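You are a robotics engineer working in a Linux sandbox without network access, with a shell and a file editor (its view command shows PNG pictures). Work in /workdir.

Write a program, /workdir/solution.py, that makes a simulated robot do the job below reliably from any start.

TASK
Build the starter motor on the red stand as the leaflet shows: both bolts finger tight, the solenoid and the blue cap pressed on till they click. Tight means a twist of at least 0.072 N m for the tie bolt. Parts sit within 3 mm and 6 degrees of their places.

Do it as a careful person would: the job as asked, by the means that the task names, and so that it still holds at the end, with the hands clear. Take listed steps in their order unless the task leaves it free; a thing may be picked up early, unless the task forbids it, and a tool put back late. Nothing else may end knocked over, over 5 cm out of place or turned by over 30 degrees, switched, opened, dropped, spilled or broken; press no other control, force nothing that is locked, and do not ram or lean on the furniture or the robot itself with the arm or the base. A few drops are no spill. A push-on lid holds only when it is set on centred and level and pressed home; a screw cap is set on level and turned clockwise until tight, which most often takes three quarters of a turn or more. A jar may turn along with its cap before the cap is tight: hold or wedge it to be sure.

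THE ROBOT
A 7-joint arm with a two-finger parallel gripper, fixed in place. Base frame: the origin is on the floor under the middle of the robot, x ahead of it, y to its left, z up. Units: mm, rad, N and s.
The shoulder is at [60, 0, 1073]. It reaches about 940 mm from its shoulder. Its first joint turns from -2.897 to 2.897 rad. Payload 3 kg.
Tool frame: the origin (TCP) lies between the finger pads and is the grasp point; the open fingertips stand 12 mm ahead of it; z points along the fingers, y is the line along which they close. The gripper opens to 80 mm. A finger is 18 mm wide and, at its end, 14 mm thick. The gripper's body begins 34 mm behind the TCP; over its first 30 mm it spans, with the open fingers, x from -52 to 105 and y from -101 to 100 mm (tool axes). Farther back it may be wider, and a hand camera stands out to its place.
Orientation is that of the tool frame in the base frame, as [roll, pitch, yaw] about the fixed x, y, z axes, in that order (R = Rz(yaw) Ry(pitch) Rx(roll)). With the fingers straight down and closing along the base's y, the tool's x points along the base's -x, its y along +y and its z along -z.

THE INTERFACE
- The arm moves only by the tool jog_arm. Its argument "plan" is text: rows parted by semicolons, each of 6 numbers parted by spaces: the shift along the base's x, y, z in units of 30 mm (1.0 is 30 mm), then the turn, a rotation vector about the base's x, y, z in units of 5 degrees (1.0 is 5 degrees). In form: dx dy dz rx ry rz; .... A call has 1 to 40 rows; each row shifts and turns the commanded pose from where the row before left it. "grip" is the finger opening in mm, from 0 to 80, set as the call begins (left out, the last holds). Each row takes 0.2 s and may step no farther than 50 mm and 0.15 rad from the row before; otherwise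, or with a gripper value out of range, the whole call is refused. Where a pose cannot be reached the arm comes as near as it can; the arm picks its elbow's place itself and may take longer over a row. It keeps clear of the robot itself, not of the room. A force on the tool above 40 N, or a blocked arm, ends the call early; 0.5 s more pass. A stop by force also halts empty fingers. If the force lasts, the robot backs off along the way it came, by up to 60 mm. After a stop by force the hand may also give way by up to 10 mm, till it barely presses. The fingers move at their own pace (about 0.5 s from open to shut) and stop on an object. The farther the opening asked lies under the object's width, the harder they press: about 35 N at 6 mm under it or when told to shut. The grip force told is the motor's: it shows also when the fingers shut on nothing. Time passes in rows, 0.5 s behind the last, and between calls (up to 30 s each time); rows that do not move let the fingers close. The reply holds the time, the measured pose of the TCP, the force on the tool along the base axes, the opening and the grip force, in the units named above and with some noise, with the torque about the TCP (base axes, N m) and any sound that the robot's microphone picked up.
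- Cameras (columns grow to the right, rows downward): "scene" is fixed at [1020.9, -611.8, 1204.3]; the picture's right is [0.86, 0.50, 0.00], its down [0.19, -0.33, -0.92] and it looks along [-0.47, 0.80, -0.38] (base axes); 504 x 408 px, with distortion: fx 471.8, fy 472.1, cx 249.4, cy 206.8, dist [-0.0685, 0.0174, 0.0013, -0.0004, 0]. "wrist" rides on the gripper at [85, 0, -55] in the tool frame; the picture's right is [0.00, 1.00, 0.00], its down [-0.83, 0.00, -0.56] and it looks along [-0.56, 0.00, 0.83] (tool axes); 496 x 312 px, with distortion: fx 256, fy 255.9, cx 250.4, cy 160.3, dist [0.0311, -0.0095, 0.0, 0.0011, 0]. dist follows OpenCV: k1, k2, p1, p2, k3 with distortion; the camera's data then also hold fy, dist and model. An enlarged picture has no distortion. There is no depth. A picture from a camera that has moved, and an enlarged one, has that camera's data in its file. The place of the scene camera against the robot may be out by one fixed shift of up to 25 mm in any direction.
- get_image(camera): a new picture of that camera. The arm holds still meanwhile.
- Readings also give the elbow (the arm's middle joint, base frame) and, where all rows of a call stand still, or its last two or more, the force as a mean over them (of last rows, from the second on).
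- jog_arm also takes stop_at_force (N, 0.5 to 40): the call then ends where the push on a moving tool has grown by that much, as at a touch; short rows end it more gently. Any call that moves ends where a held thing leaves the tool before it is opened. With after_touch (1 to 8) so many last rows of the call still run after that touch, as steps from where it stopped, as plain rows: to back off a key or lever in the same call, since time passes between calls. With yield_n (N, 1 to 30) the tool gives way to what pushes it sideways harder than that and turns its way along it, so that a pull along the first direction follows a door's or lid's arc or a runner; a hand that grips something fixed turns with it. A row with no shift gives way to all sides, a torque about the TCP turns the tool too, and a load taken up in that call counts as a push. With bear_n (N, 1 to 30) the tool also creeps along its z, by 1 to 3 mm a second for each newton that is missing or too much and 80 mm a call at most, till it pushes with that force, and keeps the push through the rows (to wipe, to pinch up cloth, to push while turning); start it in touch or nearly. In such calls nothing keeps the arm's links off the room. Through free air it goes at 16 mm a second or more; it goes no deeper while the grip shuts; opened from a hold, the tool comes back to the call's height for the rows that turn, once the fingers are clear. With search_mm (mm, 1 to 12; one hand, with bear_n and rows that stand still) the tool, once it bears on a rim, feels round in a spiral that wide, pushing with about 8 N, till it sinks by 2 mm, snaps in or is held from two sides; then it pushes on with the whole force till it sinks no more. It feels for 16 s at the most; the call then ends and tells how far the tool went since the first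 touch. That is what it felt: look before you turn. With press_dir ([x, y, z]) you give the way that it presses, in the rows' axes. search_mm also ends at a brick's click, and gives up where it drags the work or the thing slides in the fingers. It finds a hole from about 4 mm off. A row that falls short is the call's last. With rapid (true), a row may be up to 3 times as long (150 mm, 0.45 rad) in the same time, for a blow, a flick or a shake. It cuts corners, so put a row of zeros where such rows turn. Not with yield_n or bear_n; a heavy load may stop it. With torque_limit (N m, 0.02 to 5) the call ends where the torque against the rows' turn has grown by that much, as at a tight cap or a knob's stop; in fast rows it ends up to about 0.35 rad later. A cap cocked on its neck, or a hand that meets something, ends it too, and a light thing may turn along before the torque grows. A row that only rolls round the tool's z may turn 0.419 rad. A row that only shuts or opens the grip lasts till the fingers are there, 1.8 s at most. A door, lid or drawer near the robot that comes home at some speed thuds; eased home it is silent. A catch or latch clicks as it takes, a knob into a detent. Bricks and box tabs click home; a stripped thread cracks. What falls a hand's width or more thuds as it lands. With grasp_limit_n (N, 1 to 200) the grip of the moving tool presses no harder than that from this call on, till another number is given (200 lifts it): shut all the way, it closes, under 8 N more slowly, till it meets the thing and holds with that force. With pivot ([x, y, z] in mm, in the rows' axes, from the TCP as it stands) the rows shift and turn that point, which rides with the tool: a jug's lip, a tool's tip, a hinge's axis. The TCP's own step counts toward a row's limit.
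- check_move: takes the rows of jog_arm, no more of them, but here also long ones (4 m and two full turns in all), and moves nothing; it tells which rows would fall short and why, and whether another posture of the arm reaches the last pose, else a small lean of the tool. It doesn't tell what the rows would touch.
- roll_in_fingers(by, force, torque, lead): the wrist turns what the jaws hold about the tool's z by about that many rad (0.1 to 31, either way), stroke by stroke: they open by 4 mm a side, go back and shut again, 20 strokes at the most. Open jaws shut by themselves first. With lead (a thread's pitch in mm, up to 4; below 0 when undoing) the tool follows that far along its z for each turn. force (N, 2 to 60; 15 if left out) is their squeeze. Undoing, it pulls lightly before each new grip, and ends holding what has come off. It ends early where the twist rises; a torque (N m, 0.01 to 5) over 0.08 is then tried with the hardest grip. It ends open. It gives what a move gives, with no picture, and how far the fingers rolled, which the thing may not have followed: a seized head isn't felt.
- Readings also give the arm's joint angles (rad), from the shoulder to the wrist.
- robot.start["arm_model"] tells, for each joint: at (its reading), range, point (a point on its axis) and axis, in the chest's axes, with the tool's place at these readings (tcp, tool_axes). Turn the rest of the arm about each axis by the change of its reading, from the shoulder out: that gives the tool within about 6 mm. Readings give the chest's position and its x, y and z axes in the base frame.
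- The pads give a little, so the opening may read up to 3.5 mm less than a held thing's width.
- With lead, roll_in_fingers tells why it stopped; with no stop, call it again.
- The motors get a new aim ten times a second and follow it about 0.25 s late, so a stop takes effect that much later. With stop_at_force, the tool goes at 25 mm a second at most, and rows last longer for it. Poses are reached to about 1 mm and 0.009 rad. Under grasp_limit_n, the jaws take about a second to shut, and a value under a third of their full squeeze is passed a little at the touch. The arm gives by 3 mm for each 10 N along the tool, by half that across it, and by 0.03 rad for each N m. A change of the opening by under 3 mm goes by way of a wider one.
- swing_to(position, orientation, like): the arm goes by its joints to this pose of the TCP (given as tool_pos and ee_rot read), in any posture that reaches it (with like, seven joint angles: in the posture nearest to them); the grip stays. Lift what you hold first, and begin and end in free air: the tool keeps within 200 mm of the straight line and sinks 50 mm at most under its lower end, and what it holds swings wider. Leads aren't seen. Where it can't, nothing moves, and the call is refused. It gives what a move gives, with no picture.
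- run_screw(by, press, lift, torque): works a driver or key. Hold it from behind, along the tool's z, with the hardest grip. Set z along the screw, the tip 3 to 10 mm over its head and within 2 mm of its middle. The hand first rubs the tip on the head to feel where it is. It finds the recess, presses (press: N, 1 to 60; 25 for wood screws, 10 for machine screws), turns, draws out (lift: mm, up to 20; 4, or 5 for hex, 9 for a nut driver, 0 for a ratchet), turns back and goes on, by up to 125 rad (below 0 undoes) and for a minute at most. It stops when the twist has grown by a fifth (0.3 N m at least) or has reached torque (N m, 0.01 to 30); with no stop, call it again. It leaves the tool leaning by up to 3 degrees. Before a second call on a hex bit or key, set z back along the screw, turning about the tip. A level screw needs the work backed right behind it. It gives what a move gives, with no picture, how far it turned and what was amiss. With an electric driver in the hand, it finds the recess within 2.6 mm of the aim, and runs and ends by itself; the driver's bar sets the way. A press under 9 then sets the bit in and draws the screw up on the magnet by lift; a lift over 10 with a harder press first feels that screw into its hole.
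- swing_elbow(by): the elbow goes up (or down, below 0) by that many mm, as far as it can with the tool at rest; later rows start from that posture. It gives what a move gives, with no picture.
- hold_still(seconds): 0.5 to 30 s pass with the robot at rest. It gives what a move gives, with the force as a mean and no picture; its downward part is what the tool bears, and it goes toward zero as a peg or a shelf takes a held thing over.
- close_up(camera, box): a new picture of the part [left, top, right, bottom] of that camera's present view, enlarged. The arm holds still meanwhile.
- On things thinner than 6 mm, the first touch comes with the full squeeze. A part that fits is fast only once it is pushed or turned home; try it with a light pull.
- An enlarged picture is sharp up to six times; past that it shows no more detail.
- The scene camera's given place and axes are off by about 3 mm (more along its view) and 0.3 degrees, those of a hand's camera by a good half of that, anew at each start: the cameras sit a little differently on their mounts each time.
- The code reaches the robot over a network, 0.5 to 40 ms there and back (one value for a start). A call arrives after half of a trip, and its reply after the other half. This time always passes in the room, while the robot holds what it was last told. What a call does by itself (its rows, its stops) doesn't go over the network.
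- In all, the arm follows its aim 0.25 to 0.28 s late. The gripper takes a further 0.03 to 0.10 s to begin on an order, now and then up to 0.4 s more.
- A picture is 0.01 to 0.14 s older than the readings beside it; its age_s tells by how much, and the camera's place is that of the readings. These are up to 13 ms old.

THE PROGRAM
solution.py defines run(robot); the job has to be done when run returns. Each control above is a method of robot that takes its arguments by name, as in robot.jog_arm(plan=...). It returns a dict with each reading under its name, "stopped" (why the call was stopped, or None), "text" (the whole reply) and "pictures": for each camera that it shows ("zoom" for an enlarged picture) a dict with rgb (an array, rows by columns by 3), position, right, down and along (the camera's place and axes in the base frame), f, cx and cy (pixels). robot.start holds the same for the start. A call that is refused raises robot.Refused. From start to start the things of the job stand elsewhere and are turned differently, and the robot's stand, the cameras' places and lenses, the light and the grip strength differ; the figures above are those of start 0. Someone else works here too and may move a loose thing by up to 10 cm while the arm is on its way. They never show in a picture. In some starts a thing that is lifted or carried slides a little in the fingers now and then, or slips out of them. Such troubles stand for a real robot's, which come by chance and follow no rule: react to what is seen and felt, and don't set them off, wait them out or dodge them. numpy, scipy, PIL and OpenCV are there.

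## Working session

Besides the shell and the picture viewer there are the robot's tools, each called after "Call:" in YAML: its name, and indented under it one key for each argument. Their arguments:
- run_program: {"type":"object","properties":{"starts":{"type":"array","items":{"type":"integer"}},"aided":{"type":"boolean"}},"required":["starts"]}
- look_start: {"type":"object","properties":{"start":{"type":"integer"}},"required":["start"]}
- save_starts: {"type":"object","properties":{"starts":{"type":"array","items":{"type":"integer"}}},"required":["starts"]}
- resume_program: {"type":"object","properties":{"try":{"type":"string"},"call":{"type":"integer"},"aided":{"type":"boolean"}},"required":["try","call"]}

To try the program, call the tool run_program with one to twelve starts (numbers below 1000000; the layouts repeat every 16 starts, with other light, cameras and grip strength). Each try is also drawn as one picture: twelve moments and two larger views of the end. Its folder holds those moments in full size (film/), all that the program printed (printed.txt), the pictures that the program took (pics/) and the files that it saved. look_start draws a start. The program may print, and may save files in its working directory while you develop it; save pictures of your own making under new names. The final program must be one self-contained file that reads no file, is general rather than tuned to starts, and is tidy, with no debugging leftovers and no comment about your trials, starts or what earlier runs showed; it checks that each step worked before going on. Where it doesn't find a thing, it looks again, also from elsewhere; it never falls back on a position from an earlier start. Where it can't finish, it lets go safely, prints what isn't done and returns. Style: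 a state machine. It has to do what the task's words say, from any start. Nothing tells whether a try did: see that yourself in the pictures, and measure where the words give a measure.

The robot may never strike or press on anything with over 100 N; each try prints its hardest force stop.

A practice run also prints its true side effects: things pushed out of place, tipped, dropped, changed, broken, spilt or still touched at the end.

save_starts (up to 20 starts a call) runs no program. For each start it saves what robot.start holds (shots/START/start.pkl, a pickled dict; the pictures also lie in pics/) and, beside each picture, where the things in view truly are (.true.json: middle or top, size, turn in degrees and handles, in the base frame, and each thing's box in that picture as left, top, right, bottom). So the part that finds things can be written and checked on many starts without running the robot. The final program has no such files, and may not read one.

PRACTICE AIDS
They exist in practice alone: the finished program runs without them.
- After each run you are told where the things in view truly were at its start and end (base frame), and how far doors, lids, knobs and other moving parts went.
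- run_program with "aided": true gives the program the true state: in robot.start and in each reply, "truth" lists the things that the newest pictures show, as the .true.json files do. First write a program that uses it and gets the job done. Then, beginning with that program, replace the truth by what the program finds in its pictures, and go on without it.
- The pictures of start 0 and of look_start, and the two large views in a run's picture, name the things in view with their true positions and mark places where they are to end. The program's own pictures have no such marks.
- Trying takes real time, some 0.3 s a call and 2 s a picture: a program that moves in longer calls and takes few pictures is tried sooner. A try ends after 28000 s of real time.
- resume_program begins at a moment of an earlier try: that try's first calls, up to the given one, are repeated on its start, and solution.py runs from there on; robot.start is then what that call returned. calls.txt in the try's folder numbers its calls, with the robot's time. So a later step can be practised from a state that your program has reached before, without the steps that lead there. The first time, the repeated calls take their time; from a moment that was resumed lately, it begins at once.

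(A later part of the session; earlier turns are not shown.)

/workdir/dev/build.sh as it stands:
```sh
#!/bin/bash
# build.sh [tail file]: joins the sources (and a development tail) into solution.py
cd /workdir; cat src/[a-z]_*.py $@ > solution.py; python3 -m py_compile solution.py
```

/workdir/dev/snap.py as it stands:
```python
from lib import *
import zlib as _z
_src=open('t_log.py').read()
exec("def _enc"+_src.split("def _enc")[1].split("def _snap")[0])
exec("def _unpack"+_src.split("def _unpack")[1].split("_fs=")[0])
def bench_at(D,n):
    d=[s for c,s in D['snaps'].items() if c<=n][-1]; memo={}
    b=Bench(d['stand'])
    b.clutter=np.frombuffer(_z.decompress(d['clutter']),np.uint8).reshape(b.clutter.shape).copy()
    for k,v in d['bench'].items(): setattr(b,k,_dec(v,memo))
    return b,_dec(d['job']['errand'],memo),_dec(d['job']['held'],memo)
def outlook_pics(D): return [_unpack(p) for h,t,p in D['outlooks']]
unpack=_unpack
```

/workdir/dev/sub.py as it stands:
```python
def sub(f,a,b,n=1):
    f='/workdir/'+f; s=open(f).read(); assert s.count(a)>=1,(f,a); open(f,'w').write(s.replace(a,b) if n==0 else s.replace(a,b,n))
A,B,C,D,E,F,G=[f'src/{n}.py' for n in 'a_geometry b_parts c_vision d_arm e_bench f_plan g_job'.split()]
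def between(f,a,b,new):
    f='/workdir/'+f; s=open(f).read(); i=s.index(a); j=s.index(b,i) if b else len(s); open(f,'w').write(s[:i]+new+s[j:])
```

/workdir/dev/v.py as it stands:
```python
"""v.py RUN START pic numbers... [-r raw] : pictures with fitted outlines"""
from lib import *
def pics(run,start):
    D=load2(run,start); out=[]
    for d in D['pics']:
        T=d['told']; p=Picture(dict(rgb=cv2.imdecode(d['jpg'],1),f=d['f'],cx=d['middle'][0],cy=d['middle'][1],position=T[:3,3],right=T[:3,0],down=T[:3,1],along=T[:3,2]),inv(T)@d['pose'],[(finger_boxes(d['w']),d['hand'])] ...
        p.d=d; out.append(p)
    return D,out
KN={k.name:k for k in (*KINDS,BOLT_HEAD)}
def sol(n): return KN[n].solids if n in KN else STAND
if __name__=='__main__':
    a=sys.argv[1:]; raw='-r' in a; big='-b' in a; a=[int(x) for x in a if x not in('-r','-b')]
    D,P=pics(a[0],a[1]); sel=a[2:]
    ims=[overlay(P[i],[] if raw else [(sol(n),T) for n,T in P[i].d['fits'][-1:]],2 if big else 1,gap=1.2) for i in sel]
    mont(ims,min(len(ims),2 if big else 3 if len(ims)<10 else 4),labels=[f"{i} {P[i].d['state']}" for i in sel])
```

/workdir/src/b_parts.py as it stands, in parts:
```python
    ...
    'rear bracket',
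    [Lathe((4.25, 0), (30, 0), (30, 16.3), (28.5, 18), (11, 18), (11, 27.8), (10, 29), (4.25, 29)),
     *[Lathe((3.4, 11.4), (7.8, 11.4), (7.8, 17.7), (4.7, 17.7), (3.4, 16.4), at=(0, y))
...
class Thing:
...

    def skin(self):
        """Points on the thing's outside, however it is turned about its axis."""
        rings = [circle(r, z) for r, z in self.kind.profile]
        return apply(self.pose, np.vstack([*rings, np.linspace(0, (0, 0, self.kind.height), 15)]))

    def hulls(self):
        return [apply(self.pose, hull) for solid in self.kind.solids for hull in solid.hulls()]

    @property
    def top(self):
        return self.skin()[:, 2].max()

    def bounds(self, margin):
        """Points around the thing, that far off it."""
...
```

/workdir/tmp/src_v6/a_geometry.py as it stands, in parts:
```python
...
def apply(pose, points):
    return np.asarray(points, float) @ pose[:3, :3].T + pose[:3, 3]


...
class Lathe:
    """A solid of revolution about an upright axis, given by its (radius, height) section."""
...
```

```bash
cd /workdir; sed -n 1,330p src/g_job.py
```

```text
# ---------------------------------------------------------------------------- the job

SURE_LEAD, GOOD_LEAD, FAINT_LEAD = 99, 1.5, 0.6     # scores of the places at which a lost part may be


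def polar(bearing, radius, z):
    return apply(shift(*SHOULDER[:2]) @ turn('z', bearing), (radius, 0, z))


@dataclass(eq=False)
class Outlook:
    """A view of the bench from above."""
    hand: np.ndarray
    target: np.ndarray
    picture: Picture = None


def outlooks_over(bench, turned):
    """Views that cover the bench: a sweep from the robot's side, and one from over the far parts."""
    bearings = bearing_of(bench.stand[:3, 3]) + turned + np.arange(84, -85, -14)
    for sweep, aside, slant, middle, radii in ((bearings, 0, 14, 590, (410, 600, 820)),
                                               (bearings[::-1] + 7, 180, 0, 760, (660, 860))):
        for bearing in sweep:
            hand = viewpoint(polar(bearing, middle, bench.height), bearing + aside, slant, 465, 0)
            for target in (polar(bearing, radius, bench.height) for radius in radii):
                (x, y, _), (hand_x, _, _) = apply(inv(bench.stand), [target, hand[:3, 3]])
                if abs(x - 60) < 640 and abs(y) < 350 and hand_x > -470:
                    yield Outlook(hand, target)


class Trouble(Exception):
    """The job cannot go on."""


class Bump(Exception):
    """The arm met something on its way."""


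class Job:
    """The state machine. Each state is a method that returns the next state."""

    def __init__(self, robot):
        self.robot = robot
        self.arm = Arm(robot)
        self.camera = HandCamera(robot, self.arm)
        self.steps = list(LEAFLET)
        self.tries = Counter()
        self.bench = self.errand = None
        self.held = None        # the part's pose in the hand
        self.source = None      # and where it was taken from
        self.views = []         # pictures of the part that is about to be taken
        self.outlooks = []      # the bench as it looked at first
        self.unsearched = []    # those outlooks from which a lost part has not been sought yet
        self.leads = []         # where it may be
        self.followed = []      # and where it is not
        self.doubts = []        # what is done but could not be confirmed
        self.trouble = None     # why the job was given up

    def run(self, state):
        while state:
            try:
                state = state()
            except Bump:
                state = self.draw_back
            except (Trouble, self.robot.Refused) as trouble:
                state = None if state == self.let_go else self.let_go if self.trouble else self.put_back
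                self.trouble = self.trouble or trouble
        self.report()

    def report(self):
        if self.steps:
            print(f'Stopped at the {self.step.kind.name}: {self.trouble}.')
            print('Not done:', ', '.join(step.kind.name for step in self.steps))
        else:
            print('The starter motor is built.')
        for doubt in self.doubts:
            print('Not confirmed:', doubt)

    # ------------------------------------------------------------------------ helpers

    @property
    def step(self):
        return self.steps[0]

    @property
    def part(self):
        return self.errand.part

    @property
    def seat(self):
        return self.bench.stand @ shift(*self.step.seat)

    def pin_offset(self):
        """How far the pin for a planet gear stands from its proper place."""
        if not self.errand.final or self.step.kind is not PLANET:
            return np.zeros(3)
        pins = apply(self.bench.fitted[1].pose, [(*pin, 54) for pin in PINS])
        return min(pins - self.seat[:3, 3], key=norm)

    def sunk(self, pose):
        """How far the part has to rise from this pose to come out of its hole."""
        return max(0, -self.bench.relief(self.part).gap(pose[:3, 3], 0)) * (lean_of(pose) < 20)

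    def destination(self):
        """The hand's pose at which the part is let go, and how far above that it begins to engage."""
        errand = self.errand
        drop, entry = errand.band.drop, self.part.kind.entry - self.step.proud
        if not errand.final:
            drop, entry = 0, self.sunk(errand.place)
        return shift(*self.pin_offset() + (0, 0, drop)) @ errand.place @ inv(self.held), entry - drop

    def above_part(self, hand, gap):
        """This pose of the hand, raised till the fingers are that far above the part."""
        return shift(z=self.part.top + gap - apply(hand, finger_points(self.errand.opening))[:, 2].min()) @ hand

    def holds(self):
        return self.arm.opening > 1.5

    def clicked(self):
        heard = self.arm.sounds.split('pop')[-1]    # with a pop, a catch comes undone
        return 'snap' in heard or 'click' in heard

    def again(self, state, why, most):
        self.tries[why] += 1
        if self.tries[why] > most:
            raise Trouble(why)
        return state

    def travel(self, goal, opening):
        """Takes the empty hand to the goal. The fingers move only once they are clear."""
        arm, route, gently = self.arm, high_route(self.bench, self.arm.aim, goal), {}
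        if len(route) > 1 and route[0][2, 3] > arm.aim[2, 3] and abs(opening - arm.opening) > 1:
            arm.move(route.pop(0))
        if len(route) > 1 and norm((route[-2] - goal)[:2]) < 0.01 and self.bench.is_tight_for(goal):
            if arm.move(*route[:-1], grip=float(opening)):
                raise Bump
            arm.raise_elbow()
            route, gently = [goal], {'step': 5, 'stop_at_force': 8}
        if arm.move(*route, grip=float(opening), **gently):
            raise Bump

    def untwist(self):
        """Takes a twist out of the arm, high above the bench."""
        if self.arm.is_twisted():
            bearing = bearing_of(self.bench.stand[:3, 3])
            clear = shift(*polar(bearing, 480, self.bench.height + 340)) @ attitude(bearing)
            self.arm.move(*high_route(self.bench, self.arm.aim, clear))
            if self.arm.pose[2, 3] < clear[2, 3] - 40:
                raise Bump
            self.arm.straighten(clear)

    def look_at(self, thing, heading, distance, margin=8):
        """A picture of a thing, from as near to this side and distance as the arm allows."""
        view = plan_view(self.bench, thing, heading, distance)
        if view is None:
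            raise Trouble(f'there is no view of the {thing.kind.name}')
        self.untwist()
        self.travel(view, 80)
        return self.shoot(thing, margin)

    def shoot(self, thing, margin=8):
        """A picture of a thing that knows what else may hide it."""
        picture = self.camera.shoot(thing.bounds(margin))
        picture.screens += self.bench.solids_near(thing.middle, 130, thing.pose)
        return picture

    def look_out(self, outlook):
        if norm((outlook.hand - self.arm.aim)[:3, 3]) > 5:
            self.untwist()
            self.travel(outlook.hand, 80)
        return self.camera.shoot(outlook.target, 2.5)

    def two_views(self, thing, margin=8):
        """Pictures of a thing under the hand: one from here and one from farther round."""
        distance = 130 + thing.kind.height - thing.kind.bands[0].low
        return [self.shoot(thing, margin), self.look_at(thing, heading_of(self.arm.aim) + 50, distance, margin)]

    def sits_right(self):
        kind, off = self.part.kind, inv(self.seat) @ self.part.pose
        turned = abs(wrap(yaw_of(off), kind.period)) if kind.keyed else 0
        return norm(off[:2, 3]) < 2.5 and off[2, 3] < self.step.proud + 1.6 and max(turned, lean_of(off)) < 3.5

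    def carrier_swing(self, pictures):
        """Sees where the planet gears have pushed their carrier. Returns how far they have turned it."""
        bench, (carrier, *gears) = self.bench, self.bench.fitted[1:]
        for thing in (carrier, *gears):
            for picture in pictures:
                picture.screens[1:] = bench.solids_near(thing.middle, 130, thing.pose)
            thing.pose = refit(pictures, thing.kind, thing.pose).pose
        x, y, _ = bench.stand[:3, :3].T @ np.transpose([gear.middle - carrier.middle for gear in (*gears, self.part)])
        swing = wrap(np.degrees(np.arctan2(-x, y)), 120).mean()
        if len(gears) == 2:
            carrier.pose[:3, :3] = (bench.stand @ turn('z', swing))[:3, :3]
        return swing

    def bracket_swing(self, pictures):
        """How far a bolt has pushed the bracket's lug aside, instead of going through it."""
        pose = next(thing.pose for thing in self.bench.fitted if thing.kind is BRACKET)
        for picture in pictures:
            picture.screens[1:] = (BOLT.solids, self.part.pose), (BRACKET.solids[:1], pose)
        return yaw_of(inv(pose) @ search(pictures, BRACKET.solids[1:], pose, 1, range(-24, 25, 2)))

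    def bolt_gap(self):
        return (inv(self.seat) @ self.part.pose)[2, 3]

    def straddle(self, bolt):
        """Sets the open fingers plumb around a bolt's head."""
        head, relief = apply(bolt.pose, (0, 0, BOLT.bands[0].low + 12.5)), self.bench.relief(bolt)
        hands = sorted((shift(*head) @ attitude(yaw_of(bolt.pose) + 30 + 60 * k) for k in range(6)),
                       key=lambda hand: arm_cost(relief, hand) + min(finger_cost(relief, shift(z=4) @ hand, 18), 30))
        for higher, hand in enumerate(hands[:3]):
            self.travel(shift(z=15) @ hand, 18)
            self.arm.move(shift(z=higher) @ hand, step=3, stop_at_force=5)
            short = self.arm.aim[2, 3] - hand[2, 3]
            if short < 2.5 and not self.arm.align(shift(z=short + bool(self.arm.stopped)) @ hand):
                return
            self.arm.rise(15, step=6)
        raise Trouble("the fingers did not get around a bolt's head")

    def roll(self, bolt, turns, torque):
        """Turns a bolt in. Returns whether the twist rose to the torque, and how far the fingers rolled."""
        self.straddle(bolt)
        angle = self.arm.joints[6]
        reply = self.robot.roll_in_fingers(by=float(2 * np.pi * turns), force=20, torque=torque, lead=BOLT_PITCH)
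        self.arm.note(reply, disturbed=True)
        self.arm.rise(18, step=6)
        self.arm.roll_to(angle)
        return 'torque asked' in (reply['stopped'] or ''), reply['fingers rolled'] / (2 * np.pi)

    # ------------------------------------------------------------------------ states: looking around

    def find_stand(self):
        if tries := self.tries['the red stand was not found']:
            bearing = (45, 0, -45)[tries - 1]
            self.arm.move(viewpoint(polar(bearing, 600, BENCH_HEIGHT), bearing, 25, 450), grip=80)
        overviews = [Picture(self.robot.get_image(camera=name)['pictures'][name]) for name in ('scene', 'wrist')]
        for place in itertools.chain(*map(red_patches, overviews)):
            self.arm.move(viewpoint(place, bearing_of(place), 18, 380), grip=80)
            picture = self.camera.shoot(place, 1.7)
            chart = Chart(shift(*place[:2], BENCH_HEIGHT), (-160, 160), (-160, 160))
            scores = chart.circle_scores([picture], [((31, 72), (26, 75), (19.4, 75)), ((23, 72), (15, 75), (11.4, 76))])
            (_, motor), (_, solenoid) = (chart.peaks(score, 1)[0] for score in scores)
            apart = (solenoid - motor)[:2, 3]
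            if abs(norm(apart) - SOLENOID_X) < 5:
                self.bench = Bench(motor @ turn('z', np.degrees(np.arctan2(apart[1], apart[0]))))
                return self.calibrate
        return self.again(self.find_stand, 'the red stand was not found', 3)

    def calibrate(self):
        stand = self.bench.stand
        middle = apply(stand, (20, 0, 65))
        corners = apply(stand, list(itertools.product((-36, 84), (-50, 50), (60, 77))))
        pictures = []
        for aside, slant, distance in ((0, 15, 300), (-80, 25, 200), (0, 50, 280), (0, 60, 170), (0, 10, 150), (80, 25, 200), (165, 15, 200)):
            self.arm.move(viewpoint(middle, bearing_of(middle) + aside, slant, distance))
            pictures.append(self.camera.shoot(corners, 6 if pictures else 1.7))
        stand, self.camera.mount = fit_mount(pictures, STAND, stand)
        self.arm.rise(self.bench.height + 330 - self.arm.aim[2, 3])
        if likeness(pictures, STAND, stand) < 0.58:
            self.camera.mount = np.eye(4)
            return self.again(self.find_stand, 'the housing on the stand was not recognised', 2)
        self.bench = Bench(stand)
        self.bench.wood = np.median(pictures[0].tones.reshape(-1, 3), 0)
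        return self.survey

    def survey(self):
        bench = self.bench
        outlooks = list(outlooks_over(bench, 5 * self.tries['parts are missing']))
        for outlook in outlooks:
            outlook.picture = self.look_out(outlook)
        self.outlooks = self.outlooks or outlooks
        pictures = [outlook.picture for outlook in outlooks]
        if bench.block is None:
            bench.find_block(pictures)
        for picture in pictures:
            picture.screens += bench.fixtures() + [(t.kind.solids, t.pose) for t in bench.loose if t.kind is ARMATURE]
        missing = Counter(step.kind for step in self.steps) - Counter(thing.kind for thing in bench.loose)
        bench.find_things(pictures, list(missing.elements()))
        if not bench.fitted:
            bench.find_clutter(pictures)
        if len(bench.loose) < len(self.steps) and not self.tries['parts are missing']:
            return self.again(self.survey, 'parts are missing', 3)
        return self.choose

    def lose(self):
        """The part may not be where it was thought to be: it fell or rolled, or someone moved it."""
        part, errand = self.part, self.errand
        poses = (shift(z=part.kind.entry / 2 * errand.final) @ errand.place,
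                 part.pose if self.held is None else self.source)
        if self.held is not None:
            part.pose, self.held = self.arm.pose @ self.held, None
            self.arm.grip(self.arm.opening + 10)
            self.arm.rise(40, step=8)
        self.leads = [Thing(part.kind, pose, SURE_LEAD if norm((pose - part.pose)[:2, 3]) < 30 else GOOD_LEAD)
                      for pose in poses]
        self.followed = []
        self.bench.loose.remove(part)
        self.unsearched = sorted(self.outlooks, key=lambda outlook: norm(outlook.target - part.middle))
        return self.again(self.examine if likeliest(self.leads).score == SURE_LEAD else self.scan, 'the part was lost', 12)

    def scan(self):
        """Looks over one more stretch of the bench for something that was not there at first."""
        if not self.unsearched:
            return self.choose
        stretch = sorted(self.unsearched[:5], key=self.outlooks.index)
        pictures = [self.look_out(outlook) for outlook in stretch]
        self.leads += self.bench.find_changes(pictures, [outlook.picture for outlook in stretch], self.part.kind)
        self.unsearched = self.unsearched[5:]
        return self.examine

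    def examine(self):
        """Looks closely at what is most likely to be the lost part, and then again from other sides."""
        bench, kind = self.bench, self.part.kind
        leads = [lead for lead in self.leads if lead.score >= (GOOD_LEAD if self.unsearched else FAINT_LEAD)
                 and all(norm(lead.middle - other.middle) > 20 for other in self.followed)]
        if not leads:
            return self.scan
        found, pictures = likeliest(leads), []
        self.followed.append(found)
        for sides, margin, span, least in (((-45, 75), 25 + kind.size / 2 - kind.radius, 25 + kind.size / 4, 0.17),
                                           ((150, 15), 15, 5 + kind.size / 4, 0.27)):
            pictures = pictures[:1] + [
                self.look_at(found, bearing_of(found.middle) + side, 200 + kind.height / 2, margin) for side in sides]
            for picture in pictures:
                picture.wipe_known_edges()
            found = bench.find_stray(pictures, kind, found.middle, span)
            if found.score < least:
                return self.examine
        self.part.pose, self.part.balked = bench.set_down(pictures, found), []
        bench.loose.append(self.part)
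```

```bash
cd /workdir; sed -n 331,600p src/g_job.py; cat dev/t_log.py dev/t_drop.py
```

```text
        return self.inspect if self.errand.final and self.sits_right() else self.choose

    # ------------------------------------------------------------------------ states: taking a part

    def choose(self):
        """Decides which part to move next, how to hold it and where to take it."""
        bench = self.bench
        if self.trouble:
            return self.let_go
        if all(thing.kind is not self.step.kind for thing in bench.loose):
            return self.again(self.survey, 'parts are missing', 3)
        errands = [plan_parking(bench, part) for part in walled_in(bench)] if self.step.kind is RING else []
        self.errand = next((errand for errand in errands if errand.part), None) or plan_step(bench, self.step)
        if not self.errand.part:
            raise Trouble('the hand cannot get at the part')
        return self.again(self.locate if self.errand.band else self.rake, 'the part was tried too often', 16)

    def rake(self):
        """Strokes a part out of a place in which the fingers cannot get around it."""
        arm, part, errand = self.arm, self.part, self.errand
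        hand = part.pose @ errand.grip
        self.travel(self.above_part(hand, 12), 0)
        touched = arm.move(shift(z=-7 * errand.drags) @ hand, step=2, stop_at_force=4)
        if touched and not errand.drags:
            arm.rise(1)
        feel = {'bear_n': 5, 'press_dir': [0, 0, -1]} if touched and errand.drags else {'stop_at_force': 10}
        arm.follow(rows_along((arm.aim, errand.place @ inv(part.pose) @ arm.aim), 4.5), **feel)
        arm.move(self.above_part(arm.aim, 15), step=4)
        part.pose = errand.place
        return self.lose

    def locate(self):
        part, kind, errand = self.part, self.part.kind, self.errand
        distance = 160 + kind.height - kind.bands[0].low * part.stands
        self.views = [self.look_at(part, heading_of(part.pose @ errand.grip), min(distance, 230))]
        self.arm.raise_elbow()
        seen = find_near(self.views, kind, part.pose, 6) if part.stands else part
        if kind in (ARMATURE, BOLT) or lean_of(seen.pose) > 0.01:
            pose = fit(self.views, kind.solids, seen.pose, (2, 2, 0, 0.03, 0.03, 0.05),
                       reaches=(1.5, 1, 0.6, 0.3), about=shift(*seen.neck[:3, 3]))
            seen = Thing(kind, pose, likeness(self.views, kind.solids, pose))
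        if seen.score < 0.27:
            return self.lose
        part.pose = seen.pose
        plan = partial(plan_fitting, step=self.step) if errand.final else plan_grab if errand.anyhow else plan_parking
        self.errand = plan(self.bench, part)
        return self.approach if self.errand.part else self.choose

    def approach(self):
        part, kind, errand = self.part, self.part.kind, self.errand
        self.travel(self.above_part(part.pose @ errand.grip @ errand.skew, 15), errand.opening)
        picture = self.shoot(part, 5)
        lean = 0.03 * (lean_of(part.pose) > 0.01)
        pose = fit([*self.views, picture], kind.solids, part.pose, (2, 2, 0.2, lean, lean, 0.05),
                   about=shift(*part.neck[:3, 3]))
        in_sight = len(picture.outline(kind.solids, pose, 1)[0]) > 3 * kind.radius
        if in_sight and likeness([picture], kind.solids, pose) < 0.12:
            return self.again(self.locate, 'the part was not where it had been seen', 4)
        part.pose = pose
        return self.take

    def take(self):
        arm, part, errand = self.arm, self.part, self.errand
        hand = part.pose @ errand.grip @ errand.skew
        arm.align(self.above_part(hand, 5))
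        if arm.move(hand, step=3, stop_at_force=5):
            if arm.pose[2, 3] > hand[2, 3] + 2:
                part.balked.append(hand)
                return self.back_off
            arm.rise(0.5)
        arm.grip(0)
        if not (self.holds() and (errand.anyhow or -5 < arm.opening - errand.band.width < 3)):
            return self.back_off
        x, _, z, _, tilt, _ = row_between(np.eye(4), inv(arm.pose) @ hand)
        self.held = twist((x, 0, z, 0, tilt, 0)) @ inv(errand.grip)
        self.source = part.pose
        if (sunk := self.sunk(part.pose)) > 3:
            arm.move(shift(*part.pose[:3, 2] * (sunk + 3)) @ arm.aim, step=6)
        return self.carry

    def back_off(self):
        self.arm.grip(self.errand.opening)
        self.arm.move(self.above_part(self.arm.aim, 15), step=6)
        return self.again(self.locate, 'the part could not be gripped', 5)

    def carry(self):
        arm = self.arm
        home, entry = self.destination()
        goal = shift(z=entry + 8) @ home
        if self.holds():
            rows = low_route(self.bench, arm.aim, goal, self.part, self.held)
            if not arm.follow(rows):
                arm.raise_elbow()
                arm.move(goal, step=10)
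            if arm.stopped and self.holds():
                raise Bump
        if not self.holds():
            return self.lose
        return self.insert if self.errand.anyhow else self.check_grip

    def check_grip(self):
        """Sees how the part lies in the fingers now: it may have turned or slid."""
        part, kind, hand = self.part, self.part.kind, self.arm.pose
        part.pose = hand @ self.held
        pictures = [self.shoot(part, 12)]
        if not self.holds():
            return self.lose
        part.pose = find_in_hand(pictures, part, hand)
        self.held = inv(hand) @ part.pose
        if not kind.keyed:
            self.errand.place = self.errand.place @ turn('z', yaw_of(inv(self.errand.place) @ part.pose))
        return self.check_tip if kind is BOLT and self.errand.final else self.insert

    def check_tip(self):
        """Sees where a bolt's tip is. It hardly stands out, so it is looked at against two backgrounds."""
        arm, pictures = self.arm, []
        for _ in range(2):
            arm.rise(20)
            pictures.append(self.camera.shoot(apply(arm.pose @ self.held, circle(20, 0))))
            pictures[-1].pose, pictures[-1].screens = inv(arm.pose) @ pictures[-1].pose, []
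        if not self.holds():
            return self.lose
        self.held = find_tip(pictures, self.held)
        return self.insert

    # ------------------------------------------------------------------------ states: fitting a part

    def insert(self):
        arm, final = self.arm, self.errand.final
        home, entry = self.destination()
        left, touched = entry + 4, False
        arm.align(shift(z=left) @ home)
        for _ in range(6 * self.holds()):
            heights = [left]
            while heights[-1] > (1.5 if final and self.part.kind is CAN or self.errand.band.drop * final else -5):
                heights.append(heights[-1] - (3 if 6 < heights[-1] < left - 8 else 1))
            touched = arm.follow([shift(z=height - left) @ arm.aim for height in heights[1:]], stop_at_force=8)
            before = left = arm.pose[2, 3] - home[2, 3]
            if left < 2 or not (touched and final and self.holds()):
                break
            arm.rise(-3.5, step=1.2)    # the chamfers may guide it in
            if arm.pose[2, 3] - home[2, 3] > max(before - 1, 2):
                arm.rise(3, step=3)
                arm.follow([arm.aim] * 4, bear_n=10, search_mm=3, press_dir=[0, 0, -1])
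            left = arm.pose[2, 3] - home[2, 3]
            if left < 2 or before - left < 0.7 or norm((arm.pose - home)[:2, 3]) > 3:
                break
        if not self.holds():
            return self.release if left < entry + 4 else self.lose
        if touched and left > 2.5 and entry > 3:
            arm.rise(entry + 8 - left, step=5)
            return self.again(self.check_grip, 'the part would not go in', 4)
        return self.release

    def release(self):
        arm, part, errand = self.arm, self.part, self.errand
        if self.pin_offset().any() and self.holds():    # the gear draws its pin to the proper place
            arm.align(at_height(errand.place @ inv(self.held), arm.pose[2, 3] + 1.5), within=0.35)
        part.pose, part.balked, self.held = errand.place, [], None
        arm.grip(errand.band.width + (6 if errand.final and not errand.band.drop else 16))
        arm.move(self.above_part(arm.aim, 15 + errand.band.drop), step=5)
        if errand.final:
            return self.inspect
        part.parked += 1
        if part.stands or self.trouble:
            return self.choose
        part.pose = errand.place = shift(z=-self.bench.hovering(part)) @ part.pose
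        return self.lose

    def inspect(self):
        part, kind = self.part, BOLT_HEAD if self.part.kind is BOLT else self.part.kind
        pictures = self.two_views(Thing(kind, part.pose), {PLANET: 30, BOLT_HEAD: 16}.get(kind, 8))
        seen = refit(pictures, kind, part.pose)
        if seen.score < 0.3:
            return self.lose
        part.pose = seen.pose
        swung = kind is PLANET and abs(self.carrier_swing(pictures)) > 3.5 and self.steps[1].kind is not PLANET
        if swung or not self.sits_right() or kind is BOLT_HEAD and abs(self.bracket_swing(pictures)) > 7:
            return self.again(self.locate, 'the part does not sit right', 4)
        return {'screw': self.run_down, 'press': self.press}.get(self.step.fastening, self.tick_off)

    def run_down(self):
        """Screws a bolt in till just short of the bracket, which one tight bolt alone would tip."""
        bolt = self.part
        reached, turns = self.roll(bolt, np.clip((self.bolt_gap() - 0.25) / BOLT_PITCH, 0.1, 4), 0.08)
        pictures = self.two_views(Thing(BOLT_HEAD, bolt.pose), 16)
        bolt.pose = likeliest(refit(pictures, BOLT_HEAD, shift(z=-sunk) @ bolt.pose, 1)
                              for sunk in np.arange(turns * BOLT_PITCH, -0.5, -1)).pose
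        if self.bolt_gap() > (1.2 if reached else 0.6):
            return self.again(self.run_down, 'the bolt does not go in', 7)
        return self.tighten if self.bench.fitted[-1].kind is BOLT else self.tick_off

    def tighten(self):
        """Tightens the two bolts in turn, till neither gives any more."""
        done = self.tries['tighten']
        self.tries['tighten'] += 1
        torque = (0.06, 0.14)[done] if done < 2 else 0.1
        firm = done >= 2
        for bolt in (self.bench.fitted[-1], self.part):
            reached, turns = self.roll(bolt, 0.3 if done == 1 else 0.6, torque)
            firm = firm and reached and turns < 0.05
            picture = self.shoot(Thing(BOLT_HEAD, bolt.pose), 16)
            bolt.pose[:3, :3] = refit([picture], BOLT_HEAD, bolt.pose, 1).pose[:3, :3]
        if not firm and done < 6:
            return self.tighten
        if not firm:
            self.doubts.append('that the tie bolts are tight')
        return self.tick_off

    def press(self):
        """Presses on the part with the shut fingertips till it clicks."""
        arm, part = self.arm, self.part
        if not self.clicked():
            top, relief = shift(*part.middle[:2], part.top), self.bench.relief(part)
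            hand = min((top @ attitude(yaw_of(self.seat) + side, tilt) @ shift(-6 * np.sign(tilt), 0, -12)
                        for side in (0, 180) for tilt in range(-30, 31, 10)), key=lambda hand: arm_cost(relief, hand))
            self.travel(shift(z=8) @ hand, 0)
            if arm.rise(-20, step=1.2, stop_at_force=4) and not self.clicked():
                arm.rise(-7, step=1.5)
            arm.rise(25, step=5)
        return self.tick_off if self.clicked() else self.again(self.locate, 'the part does not click', 3)

    def tick_off(self):
        self.bench.loose.remove(self.part)
        self.bench.fitted.append(self.part)
        self.steps.pop(0)
        self.tries.clear()
        self.arm.sounds = ''
        return self.choose if self.steps else self.finish

    def finish(self):
        self.arm.rise(80)

    # ------------------------------------------------------------------------ states: giving way

    def draw_back(self):
        """Takes the hand up from whatever it has met, and tries another way."""
        self.again(None, 'the arm met something on its way', 2)
        self.arm.rise(40, step=8)
        if self.held is not None:
            return self.carry
        if not self.errand:
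            return self.survey
        self.part.balked.append(self.part.pose @ self.errand.grip @ self.errand.skew)
        return self.inspect if self.errand.final and self.sits_right() else self.choose

    def put_back(self):
        """Sets out to leave what the hand holds where it was taken from."""
        if self.held is None:
            return self.let_go
        self.errand = replace(self.errand, place=self.source, final=False)
        return self.carry

    def let_go(self):
        self.arm.grip(self.arm.opening + 10)
        self.arm.rise(max(BENCH_HEIGHT + 330 - self.arm.aim[2, 3], 10), step=10)


def run(robot):
    job = Job(robot)
    job.run(job.find_stand)


# ======== development tail: logging, snapshots, resuming
import pickle as _pk, time as _t, traceback as _tb, base64 as _b64, zlib as _z, re as _re
RESUME = None
STOP_AT = None
def _six(T): return ' '.join(f'{v:.2f}' for v in np.r_[T[:3,3],np.degrees(Rotation.from_matrix(T[:3,:3]).as_euler('xyz'))])
class _Log:
    n=0; pic=0; state=''; job=None; f=None; snaps={}; pics=[]; truth=None
def _say(*a):
    print(*a,file=_Log.f,flush=True)
class _Proxy:
    def __init__(s,r): s._r=r; s.start=r.start; s.Refused=r.Refused
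    def __getattr__(s,name):
        fn=getattr(s._r,name)
        def call(**k):
            _Log.n+=1
            r=fn(**k)
            if r.get('truth'): _Log.truth=r['truth']
            if 'tool_pos' in r and name not in('get_image',) and (_Log.state not in('survey','calibrate','find_stand','scan') or r['stopped']):
                kk={a:b for a,b in k.items() if a!='plan'}
                extra=[l for l in r['text'].split('\n') if not _re.match(r'(time_s|tool_pos|ee_rot|ft_force|wrist_torque|gripper_width|grip_force|joint angles|joints allow|mean force|elbow|chest|$)',l)]
                _say(f"    #{_Log.n} {name} {k.get('plan','').count(';')+1} {kk} t={r['time_s']} p={r['tool_pos']} F={r['ft_force']} w={r['gripper_width']} g={r['grip_force']}",' | '.join(extra).replace('the force on the tool changed by as much as was asked; the commanded pose now lies on the row\'s line, as far along as the tool got','TOUCH').replace('the commanded pose is now the measured one','RESET')[:600])
            return r
        return call
_like=likeness
def likeness(pictures,solids,pose,gap=0.8):
    v=_like(pictures,solids,pose,gap); j=_Log.job
    if _Log.state not in('survey','find_stand') and gap<1.4:
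        for p in pictures:
            if not hasattr(p,'num'):
                p.num=len(_Log.pics); _Log.pics.append(dict(jpg=cv2.imencode('.png',p.rgb)[1],f=p.f,middle=p.middle,pose=p.pose,told=p.told,hand=p.screens[0][1] if p.screens else None,w=getattr(p,'w',80),state=_Log.state,n=_Log.n,fits=[]))
            _Log.pics[p.num]['fits'].append((next((k.name for k in (*KINDS,BOLT_HEAD) if k.solids is solids),'stand'),pose))
        if _Log.state not in('examine','run_down'): _say(f'  see {[p.num for p in pictures]} {v:.2f} stand[{_six(inv(j.bench.stand)@pose)}]', f'grip[{_six(inv(j.arm.pose)@pose@j.errand.grip)}]' if j.held is not None else '')
    return v
_ll=least_likeness
def least_likeness(pictures,solids,pose):
    likeness(pictures,solids,pose); return _ll(pictures,solids,pose)
_lk=likeliest
def likeliest(things):
    things=list(things); t=_lk(things); j=_Log.job
    _say(f'  best {len(_Log.pics)-1} {t.score:.2f} stand[{_six(inv(j.bench.stand)@t.pose)}] lean {lean_of(t.pose):.0f} of',' '.join(f'{x.score:.2f}/{lean_of(x.pose):.0f}' for x in sorted(things,key=lambda x:-x.score)[1:6])); return t
_shoot=HandCamera.shoot
def _sh(s,*a,**k):
    p=_shoot(s,*a,**k); p.w=s.arm.opening; return p
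HandCamera.shoot=_sh
def _pack(p): return dict(jpg=cv2.imencode('.jpg',p.rgb,[1,90])[1].tobytes(),f=p.f,middle=p.middle,pose=p.pose,told=p.told,hand=p.screens[0][1])
def _unpack(d):
    T=d['told']; return Picture(dict(rgb=cv2.imdecode(np.frombuffer(d['jpg'],np.uint8),1),f=d['f'],cx=d['middle'][0],cy=d['middle'][1],position=T[:3,3],right=T[:3,0],down=T[:3,1],along=T[:3,2]),inv(T)@d['pose'],[(finger_boxes(80),d['hand'])])
_fs=Bench.find_changes; _Log.scans=[]
def _fs2(s,ps,es,k):
    for p,e in zip(ps,es): _Log.scans.append((_Log.n,_pack(p),[id(o.picture) for o in _Log.job.outlooks].index(id(e)),k.name))
    return _fs(s,ps,es,k)
Bench.find_changes=_fs2
_ft=find_tip
def find_tip(pictures,held):
    r=_ft(pictures,held)
    _Log.tips.append((_Log.n,[dict(rgb=p.rgb,f=p.f,middle=p.middle,pose=p.pose) for p in pictures],held,r)); _say(f'  tip moved {(r-held)[:3,3].round(2)}'); return r
_Log.tips=[]
_note=Arm.note
def _nt(s,reply,*a,**k):
    aim=s.aim; r=_note(s,reply,*a,**k)
    if aim is not None: _Log.errs.append((_Log.n,_Log.state,bool(r),aim,s.pose,s.aim,reply.get('elbow'),reply.get('joint angles')))
    return r
Arm.note=_nt; _Log.errs=[]
_again=Job.again
def _ag(s,state,why,most):
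    if 'too often' not in why: _say('  AGAIN',why)
    return _again(s,state,why,most)
Job.again=_ag
def _enc(o):
    if isinstance(o,Kind): return ('K',o.name)
    if isinstance(o,Thing): return ('T',id(o),{k:_enc(v) for k,v in vars(o).items()})
    if isinstance(o,Errand): return ('G',{k:_enc(v) for k,v in vars(o).items()})
    if isinstance(o,Band): return ('B',dict(vars(o)))
    if isinstance(o,Prism): return ('P',o.corners,o.foot,o.top)
    if isinstance(o,list): return [_enc(x) for x in o]
    return o.copy() if isinstance(o,np.ndarray) else o
def _dec(o,memo):
    if isinstance(o,list): return [_dec(x,memo) for x in o]
    if isinstance(o,tuple) and isinstance(o[0],str):
        if o[0]=='K': return next(k for k in KINDS if k.name==o[1])
        if o[0]=='T': return memo.setdefault(o[1],Thing(**{k:_dec(v,memo) for k,v in o[2].items() if k!='eye'}))
        if o[0]=='G': return Errand(**{k:_dec(v,memo) for k,v in o[1].items()})
        if o[0]=='B': return Band(**o[1])
        if o[0]=='P': return Prism(*o[1:])
    return o
def _snap(j):
    b=j.bench
    return dict(state=_Log.state,steps=len(j.steps),aim=j.arm.aim,mount=j.camera.mount,stand=b.stand,
        bench={k:_enc(v) for k,v in vars(b).items() if k not in('chart','stand','clutter')},clutter=_z.compress(b.clutter.tobytes()),job={k:_enc(getattr(j,k)) for k in('errand','held','source')})
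def _wrap(name):
    fn=getattr(Job,name)
    def state(s):
        _Log.state=name
        if s.bench and name!='scan': _Log.snaps[_Log.n]=_snap(s)
        _say(f'{name.upper()} {s.step.kind.name if s.steps else ""} call={_Log.n} cpu={_t.process_time():.0f} real={_t.time()-_Log.t0:.0f}')
        if STOP_AT and STOP_AT==(name,len(s.steps)): return None
        e=s.errand
        if name=='approach': _say(f'  {e.part.kind.name} cost {e.cost:.1f} tilt {180-lean_of(e.grip):.0f} lean {180-lean_of(e.part.pose@e.grip):.0f}>{180-lean_of(e.place@e.grip):.0f} partlean {lean_of(e.part.pose):.0f}>{lean_of(e.place):.0f} w{e.band.width} z{e.grip[2,3]:.0f} open {e.opening} skew {lean_of(e.skew):.0f},{e.skew[1,3]:.0f} {"" if e.final else "PARK"}')
        if name=='rake': _say(f'  STROKE {e.part.kind.name} cost {e.cost:.1f} drags {e.drags} lean {180-lean_of(e.part.pose@e.grip):.0f} by {(inv(s.bench.stand)@(e.place-e.part.pose))[:2,3].round()}')
        r=fn(s)
        if name=='scan' and s.leads: _say('  leads',[(round(float(t.score),2),apply(inv(s.bench.stand),t.middle).round().astype(int).tolist(),round(lean_of(t.pose))) for t in sorted(s.leads,key=lambda t:-t.score)[:5]])
        if name=='survey': _say('  found',len(s.bench.loose),[(t.kind.name[:9],round(float(t.score),2)) for t in s.bench.loose if 0<t.score<0.5])
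        return r
    setattr(Job,name,state)
_names=list(vars(Job)); 
for _n in _names[_names.index('find_stand'):_names.index('let_go')+1]:
    if getattr(Job,_n).__code__.co_argcount==1 and _n not in('holds','clicked'): _wrap(_n)
def run(robot):
    _Log.f=open('log.txt','w'); _Log.t0=_t.time()
    try:
        if RESUME: _Log.n=RESUME[0]
        j=_Log.job=Job(_Proxy(robot)); first='find_stand'
        if RESUME:
            d=_pk.loads(_z.decompress(_b64.b64decode(RESUME[1]))); memo={}
            j.steps=j.steps[-d['steps']:]; j.arm.aim=d['aim']; j.arm.samples=6; j.camera.mount=d['mount']; j.bench=Bench(d['stand']); first=RESUME[2] or d['state']
            j.bench.clutter=np.frombuffer(_z.decompress(d['clutter']),np.uint8).reshape(j.bench.clutter.shape).copy()
            j.outlooks=[Outlook(h,t,_unpack(p)) for h,t,p in d['outlooks']]
            for k,v in d['bench'].items(): setattr(j.bench,k,_dec(v,memo))
            for k,v in d['job'].items(): setattr(j,k,_dec(v,memo))
        j.run(getattr(j,first))
    except Exception:
        print(_tb.format_exc()[-900:]); _say(_tb.format_exc())
    _say(f'END left={len(_Log.job.steps)} call={_Log.n} cpu={_t.process_time():.0f} real={_t.time()-_Log.t0:.0f}')
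    _pk.dump(dict(snaps=_Log.snaps,pics=_Log.pics,errs=_Log.errs,outlooks=[(o.hand,o.target,_pack(o.picture)) for o in _Log.job.outlooks],scans=_Log.scans,tips=_Log.tips),open('log.pkl','wb'))


# ======== development tail: practises the recovery by letting parts go on the way
import zlib as _zz
_carry0=Job.carry; _H=dict(done=set(),rng=None)
def _idx(j): return next(i for i,s in enumerate(LEAFLET) if s is j.step)
def _carry(s):
    if _H['rng'] is None:
        _H['rng']=rng=np.random.default_rng(_zz.crc32(str(s.robot.start['tool_pos']).encode()+str(s.robot.start['ft_force']).encode()))
        _H['set']=PLANS[rng.integers(len(PLANS))]; _say('  AGAIN harness plan',_H['set'])
    i=_idx(s); rng=_H['rng']; arm=s.arm
    if i in _H['set'] and i not in _H['done'] and s.errand.final and s.holds():
        _H['done'].add(i); home,entry=s.destination()
        rows=low_route(s.bench,arm.aim,shift(z=entry+8)@home,s.part,s.held); r=int(rng.integers(len(rows)//4 if i not in(5,6,8,9,10,16) else len(rows)-9,len(rows)-2))
        _say(f'  AGAIN HARNESS drops {s.part.kind.name} at row {r}/{len(rows)} stand {apply(inv(s.bench.stand),(rows[r]@s.held)[:3,3]).round()}')
        if not arm.follow(rows[:r]):
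            arm.follow([rows[r]]*2,grip=float(min(arm.opening+8,80))); arm.grip(0)
        return s.lose
    return _carry0(s)
Job.carry=_carry
_let0=Job.let_go
def _let(s):
    _let0(s); i=_idx(s); _say('  AGAIN GAVE UP',s.trouble); print('gave up',s.step.kind.name,s.trouble)
    if i<13 and not isinstance(s.trouble,s.robot.Refused):
        s.steps=LEAFLET[13:16]; s.trouble=None; s.tries.clear(); s.held=None; s.arm.sounds=''; _H['set']=(*_H.get('set',()),13,14)
        return s.choose
Job.let_go=_let

_pa=parking_attitudes
def parking_attitudes(part):
    if _H.get('flip') is part:
        for slant,h in ((105,25),(105,50)) if part.stands else ((175,3),(165,20),(165,45)):
            yield shift(z=h-Thing(part.kind,turn('y',slant)).skin()[:,2].min())@turn('y',slant),range(0,360,30)
    else: yield from _pa(part)
_ps=plan_step
def plan_step(bench,step):
    i=_idx(_Log.job); part=next(t for t in bench.loose if t.kind is step.kind); n=_H.setdefault('n',Counter())
    if lean_of(part.pose)>120: n[i]=9
    if -i in _H.get('set',()) and i and n[i]<2:
        n[i]+=1; _H['flip']=part; e=plan_parking(bench,part)
        if e.part: _say('  AGAIN HARNESS flips',part.kind.name); part.parked=-1; return e
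    _H['flip']=None
    return _ps(bench,step)
PLANS=[(-6,9,16),(6,-9,10),(5,-10,16),(-5,9,-16),(6,8,10),(-6,-9,-16)]
```

```bash
cd /workdir; cp -r src tmp/src_v7; cd dev; cat e1.py; cat mkex.py; ls ../tmp | head -50; ls ../runs | tail -12
```

```text
from exlib import *
ims=[];lab=[]
N=[a for a in sys.argv[1:] if '_' in a] or names()[int(sys.argv[1])::2]
for n in N:
    b,k,P,c,acc=load_case(n)
    if n.startswith('27') and len(N)>20 or n.startswith('30_74') and int(n[-3:])>660 or k is BOLT and n.startswith('27_48_4'): continue
    t0=time.time()
    for p in P: p.wipe_known_edges()
    best=b.find_stray(P,k,c,50); t1=time.time(); q=b.set_down(P,best)
    print(n,k.name.split()[-1][:4],f'{t1-t0:.0f}s {best.score:.2f} lean {lean_of(best.pose):.0f}',f'> {lean_of(q):.0f}' if q is not best.pose else '',apply(inv(b.stand),best.middle).round().astype(int).tolist(),'' if acc is None else f'| {least_likeness(P,k.solids,acc):.2f} d{norm(Thing(k,acc).middle-best.middle):.1f} lean {lean_of(acc):.0f}',flush=True)
    for p in P[:2]: ims.append(cv2.resize(overlay(p,[(k.solids,q)],1).copy(),None,fx=.6,fy=.6,interpolation=cv2.INTER_AREA)); lab.append(f'{n} {best.score:.2f}')
if len(ims)<50: mont(ims,6,labels=lab)
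"""collects all examine cases -> ../tmp/ex/*.pkl"""
from v import *
from snap import *
import os,re
os.makedirs('../tmp/ex',exist_ok=True)
for run in map(int,sys.argv[1:]):
  for d in sorted(glob.glob(f'/workdir/runs/{run:03d}_start*')):
    s=int(d.split('start')[1])
    try: D=load2(run,s)
    except Exception as e: print(d,e); continue
    by={}
    for p in D['pics']:
        if p['state']=='examine': by.setdefault(p['n'],[]).append(p)
    out=[]
    for n,ps in by.items():
        c=[c for c in D['snaps'] if c<n][-1]; nxt=[x for k,x in D['snaps'].items() if k>=n]
        b,e,h=bench_at(D,c); acc=None
        if nxt and nxt[0]['state'] not in('examine','scan','survey'):
            b2,e2,_=bench_at(D,[k for k in D['snaps'] if k>=n][0])
            new=[t for t in b2.loose if t.kind is e.part.kind and all(norm(t.pose-o.pose)>1e-3 for o in b.loose)]
            acc=new[0].pose if new else None
        pickle.dump(dict(snaps={0:D['snaps'][c]},pics=ps,acc=acc),open(f'../tmp/ex/{run}_{s}_{n:03d}.pkl','wb')); out.append(f'{n}{e.part.kind.name.split()[-1][:4]}{"+" if acc is not None else ""}')
    print(run,s,' '.join(out))
a.txt
b.txt
e0.txt
e1.txt
ex
in
m.png
m1.png
m2.png
o1
o2
sheet_scene0.png
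sheet_scene1.png
sheet_wrist0.png
sheet_wrist1.png
src_v1
src_v2
src_v3
src_v4
src_v5
src_v6
src_v7
sv
031_start95
032_start87
033_start100
033_start102
033_start103
033_start104
033_start107
033_start109
033_start96
033_start97
033_start98
033_start99
```

```bash
cd /workdir/dev; python3 mkex.py 33 2>&1 | cut -c1-250; python3 - <<'E'
from sub import *
between(B,"    def skin(self):","    @property\n    def top(self):",'''    def hulls(self):
        return [apply(self.pose, hull) for solid in self.kind.solids for hull in solid.hulls()]

    def skin(self):
        """Points on the thing's outside and along its axis."""
        return np.vstack([*self.hulls(), apply(self.pose, np.linspace(0, (0, 0, self.kind.height), 15))])

''')
sub(B,"[Lathe((4.25, 0), (30, 0), (30, 16.3)","[Lathe((4.25, 13), (26.5, 13), (26.5, 0), (30, 0), (30, 16.3)")
E
./build.sh dev/t_log.py; ls ../tmp/ex | grep '^33_103'
```

```text
33 100 133carr+ 137carr+ 173gear 177gear 191gear+ 195gear+ 243gear+ 247gear+ 410ring+ 416ring+ 436ring+ 440ring+ 463ring+ 467ring+
33 102 252disc+ 256disc+ 329yoke+ 333yoke+ 350yoke+ 354yoke+ 457core+ 461core+ 511spri+ 515spri+ 541spri+ 545spri+
33 103 249gear+ 253gear+ 275gear+ 279gear+ 414brac 429brac 444brac 448brac 514brac 518brac 524brac 528brac 532brac 536brac 540brac 544brac 548brac 552brac 753core 757core 761core+ 765core+ 818spri+ 822spri+ 832spri+ 837spri+
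33 104 109driv+ 113driv+ 271disc+ 275disc+ 294disc+ 298disc+ 323disc+ 327disc+ 397yoke 401yoke 405yoke 420yoke+ 425yoke+ 445yoke+ 449yoke+ 475yoke+ 481yoke+ 553brac+ 557brac+ 579brac+ 583brac+ 669bolt+ 673bolt+ 850can+ 854can+
33 107 92driv+ 96driv+ 253disc+ 257disc+ 277disc+ 281disc+
33 109 216gear 220gear 233gear+ 237gear+ 261gear+ 265gear+ 280gear+ 284gear+ 418brac+ 422brac+ 445brac 458brac+ 462brac+ 644core+ 648core+ 670core+ 674core+ 695core+ 699core+ 800cap+ 804cap+ 826cap+ 830cap+ 854cap+ 858cap+ 882cap 895cap+ 899cap+ 922c
33 96 109carr 113carr 127carr+ 131carr+ 279disc+ 283disc+ 307disc+ 311disc+ 408ring 412ring 482ring 486ring 492ring 671core 675core+ 679core+ 733spri+ 737spri+
33 97 245disc+ 249disc+ 271disc+ 275disc+ 369ring+ 373ring+
33 98 176gear+ 180gear+ 244gear 248gear 252gear 266gear+ 270gear+ 320disc+ 324disc+ 349disc+ 353disc+ 430yoke+ 434yoke+ 510brac 515brac 519brac 523brac 538brac 542brac 546brac 561brac 565brac 569brac 583brac 587brac 602brac 606brac 610brac 642brac 64
33 99 203gear+ 207gear+ 221gear+ 225gear+
33_103_249.pkl
33_103_253.pkl
33_103_275.pkl
33_103_279.pkl
33_103_414.pkl
33_103_429.pkl
33_103_444.pkl
33_103_448.pkl
33_103_514.pkl
33_103_518.pkl
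33_103_524.pkl
33_103_528.pkl
33_103_532.pkl
33_103_536.pkl
33_103_540.pkl
33_103_544.pkl
33_103_548.pkl
33_103_552.pkl
33_103_753.pkl
33_103_757.pkl
33_103_761.pkl
33_103_765.pkl
33_103_818.pkl
33_103_822.pkl
33_103_832.pkl
33_103_837.pkl
```

```bash
cd /workdir/dev; python3 e1.py 33_103_414 33_103_429 33_104_553 33_104_579 33_109_418 33_109_445 33_109_458 2>&1 | cut -c1-200
```

```text
33_103_414 brac 6s 0.24 lean 90  [310, -114, 30] 
33_103_429 brac 6s 0.27 lean 88  [310, -114, 30] 
33_104_553 brac 6s 0.57 lean 179 > 180 [280, 117, 13] | 0.54 d1.1 lean 180
33_104_579 brac 7s 0.72 lean 0 > 0 [169, -126, 14] | 0.72 d0.5 lean 0
33_109_418 brac 6s 0.59 lean 2 > 0 [220, -61, 14] | 0.51 d0.8 lean 0
33_109_445 brac 7s 0.00 lean 0  [143, -141, 68] 
33_109_458 brac 6s 0.77 lean 0 > 0 [72, -189, 14] | 0.58 d0.9 lean 0
```

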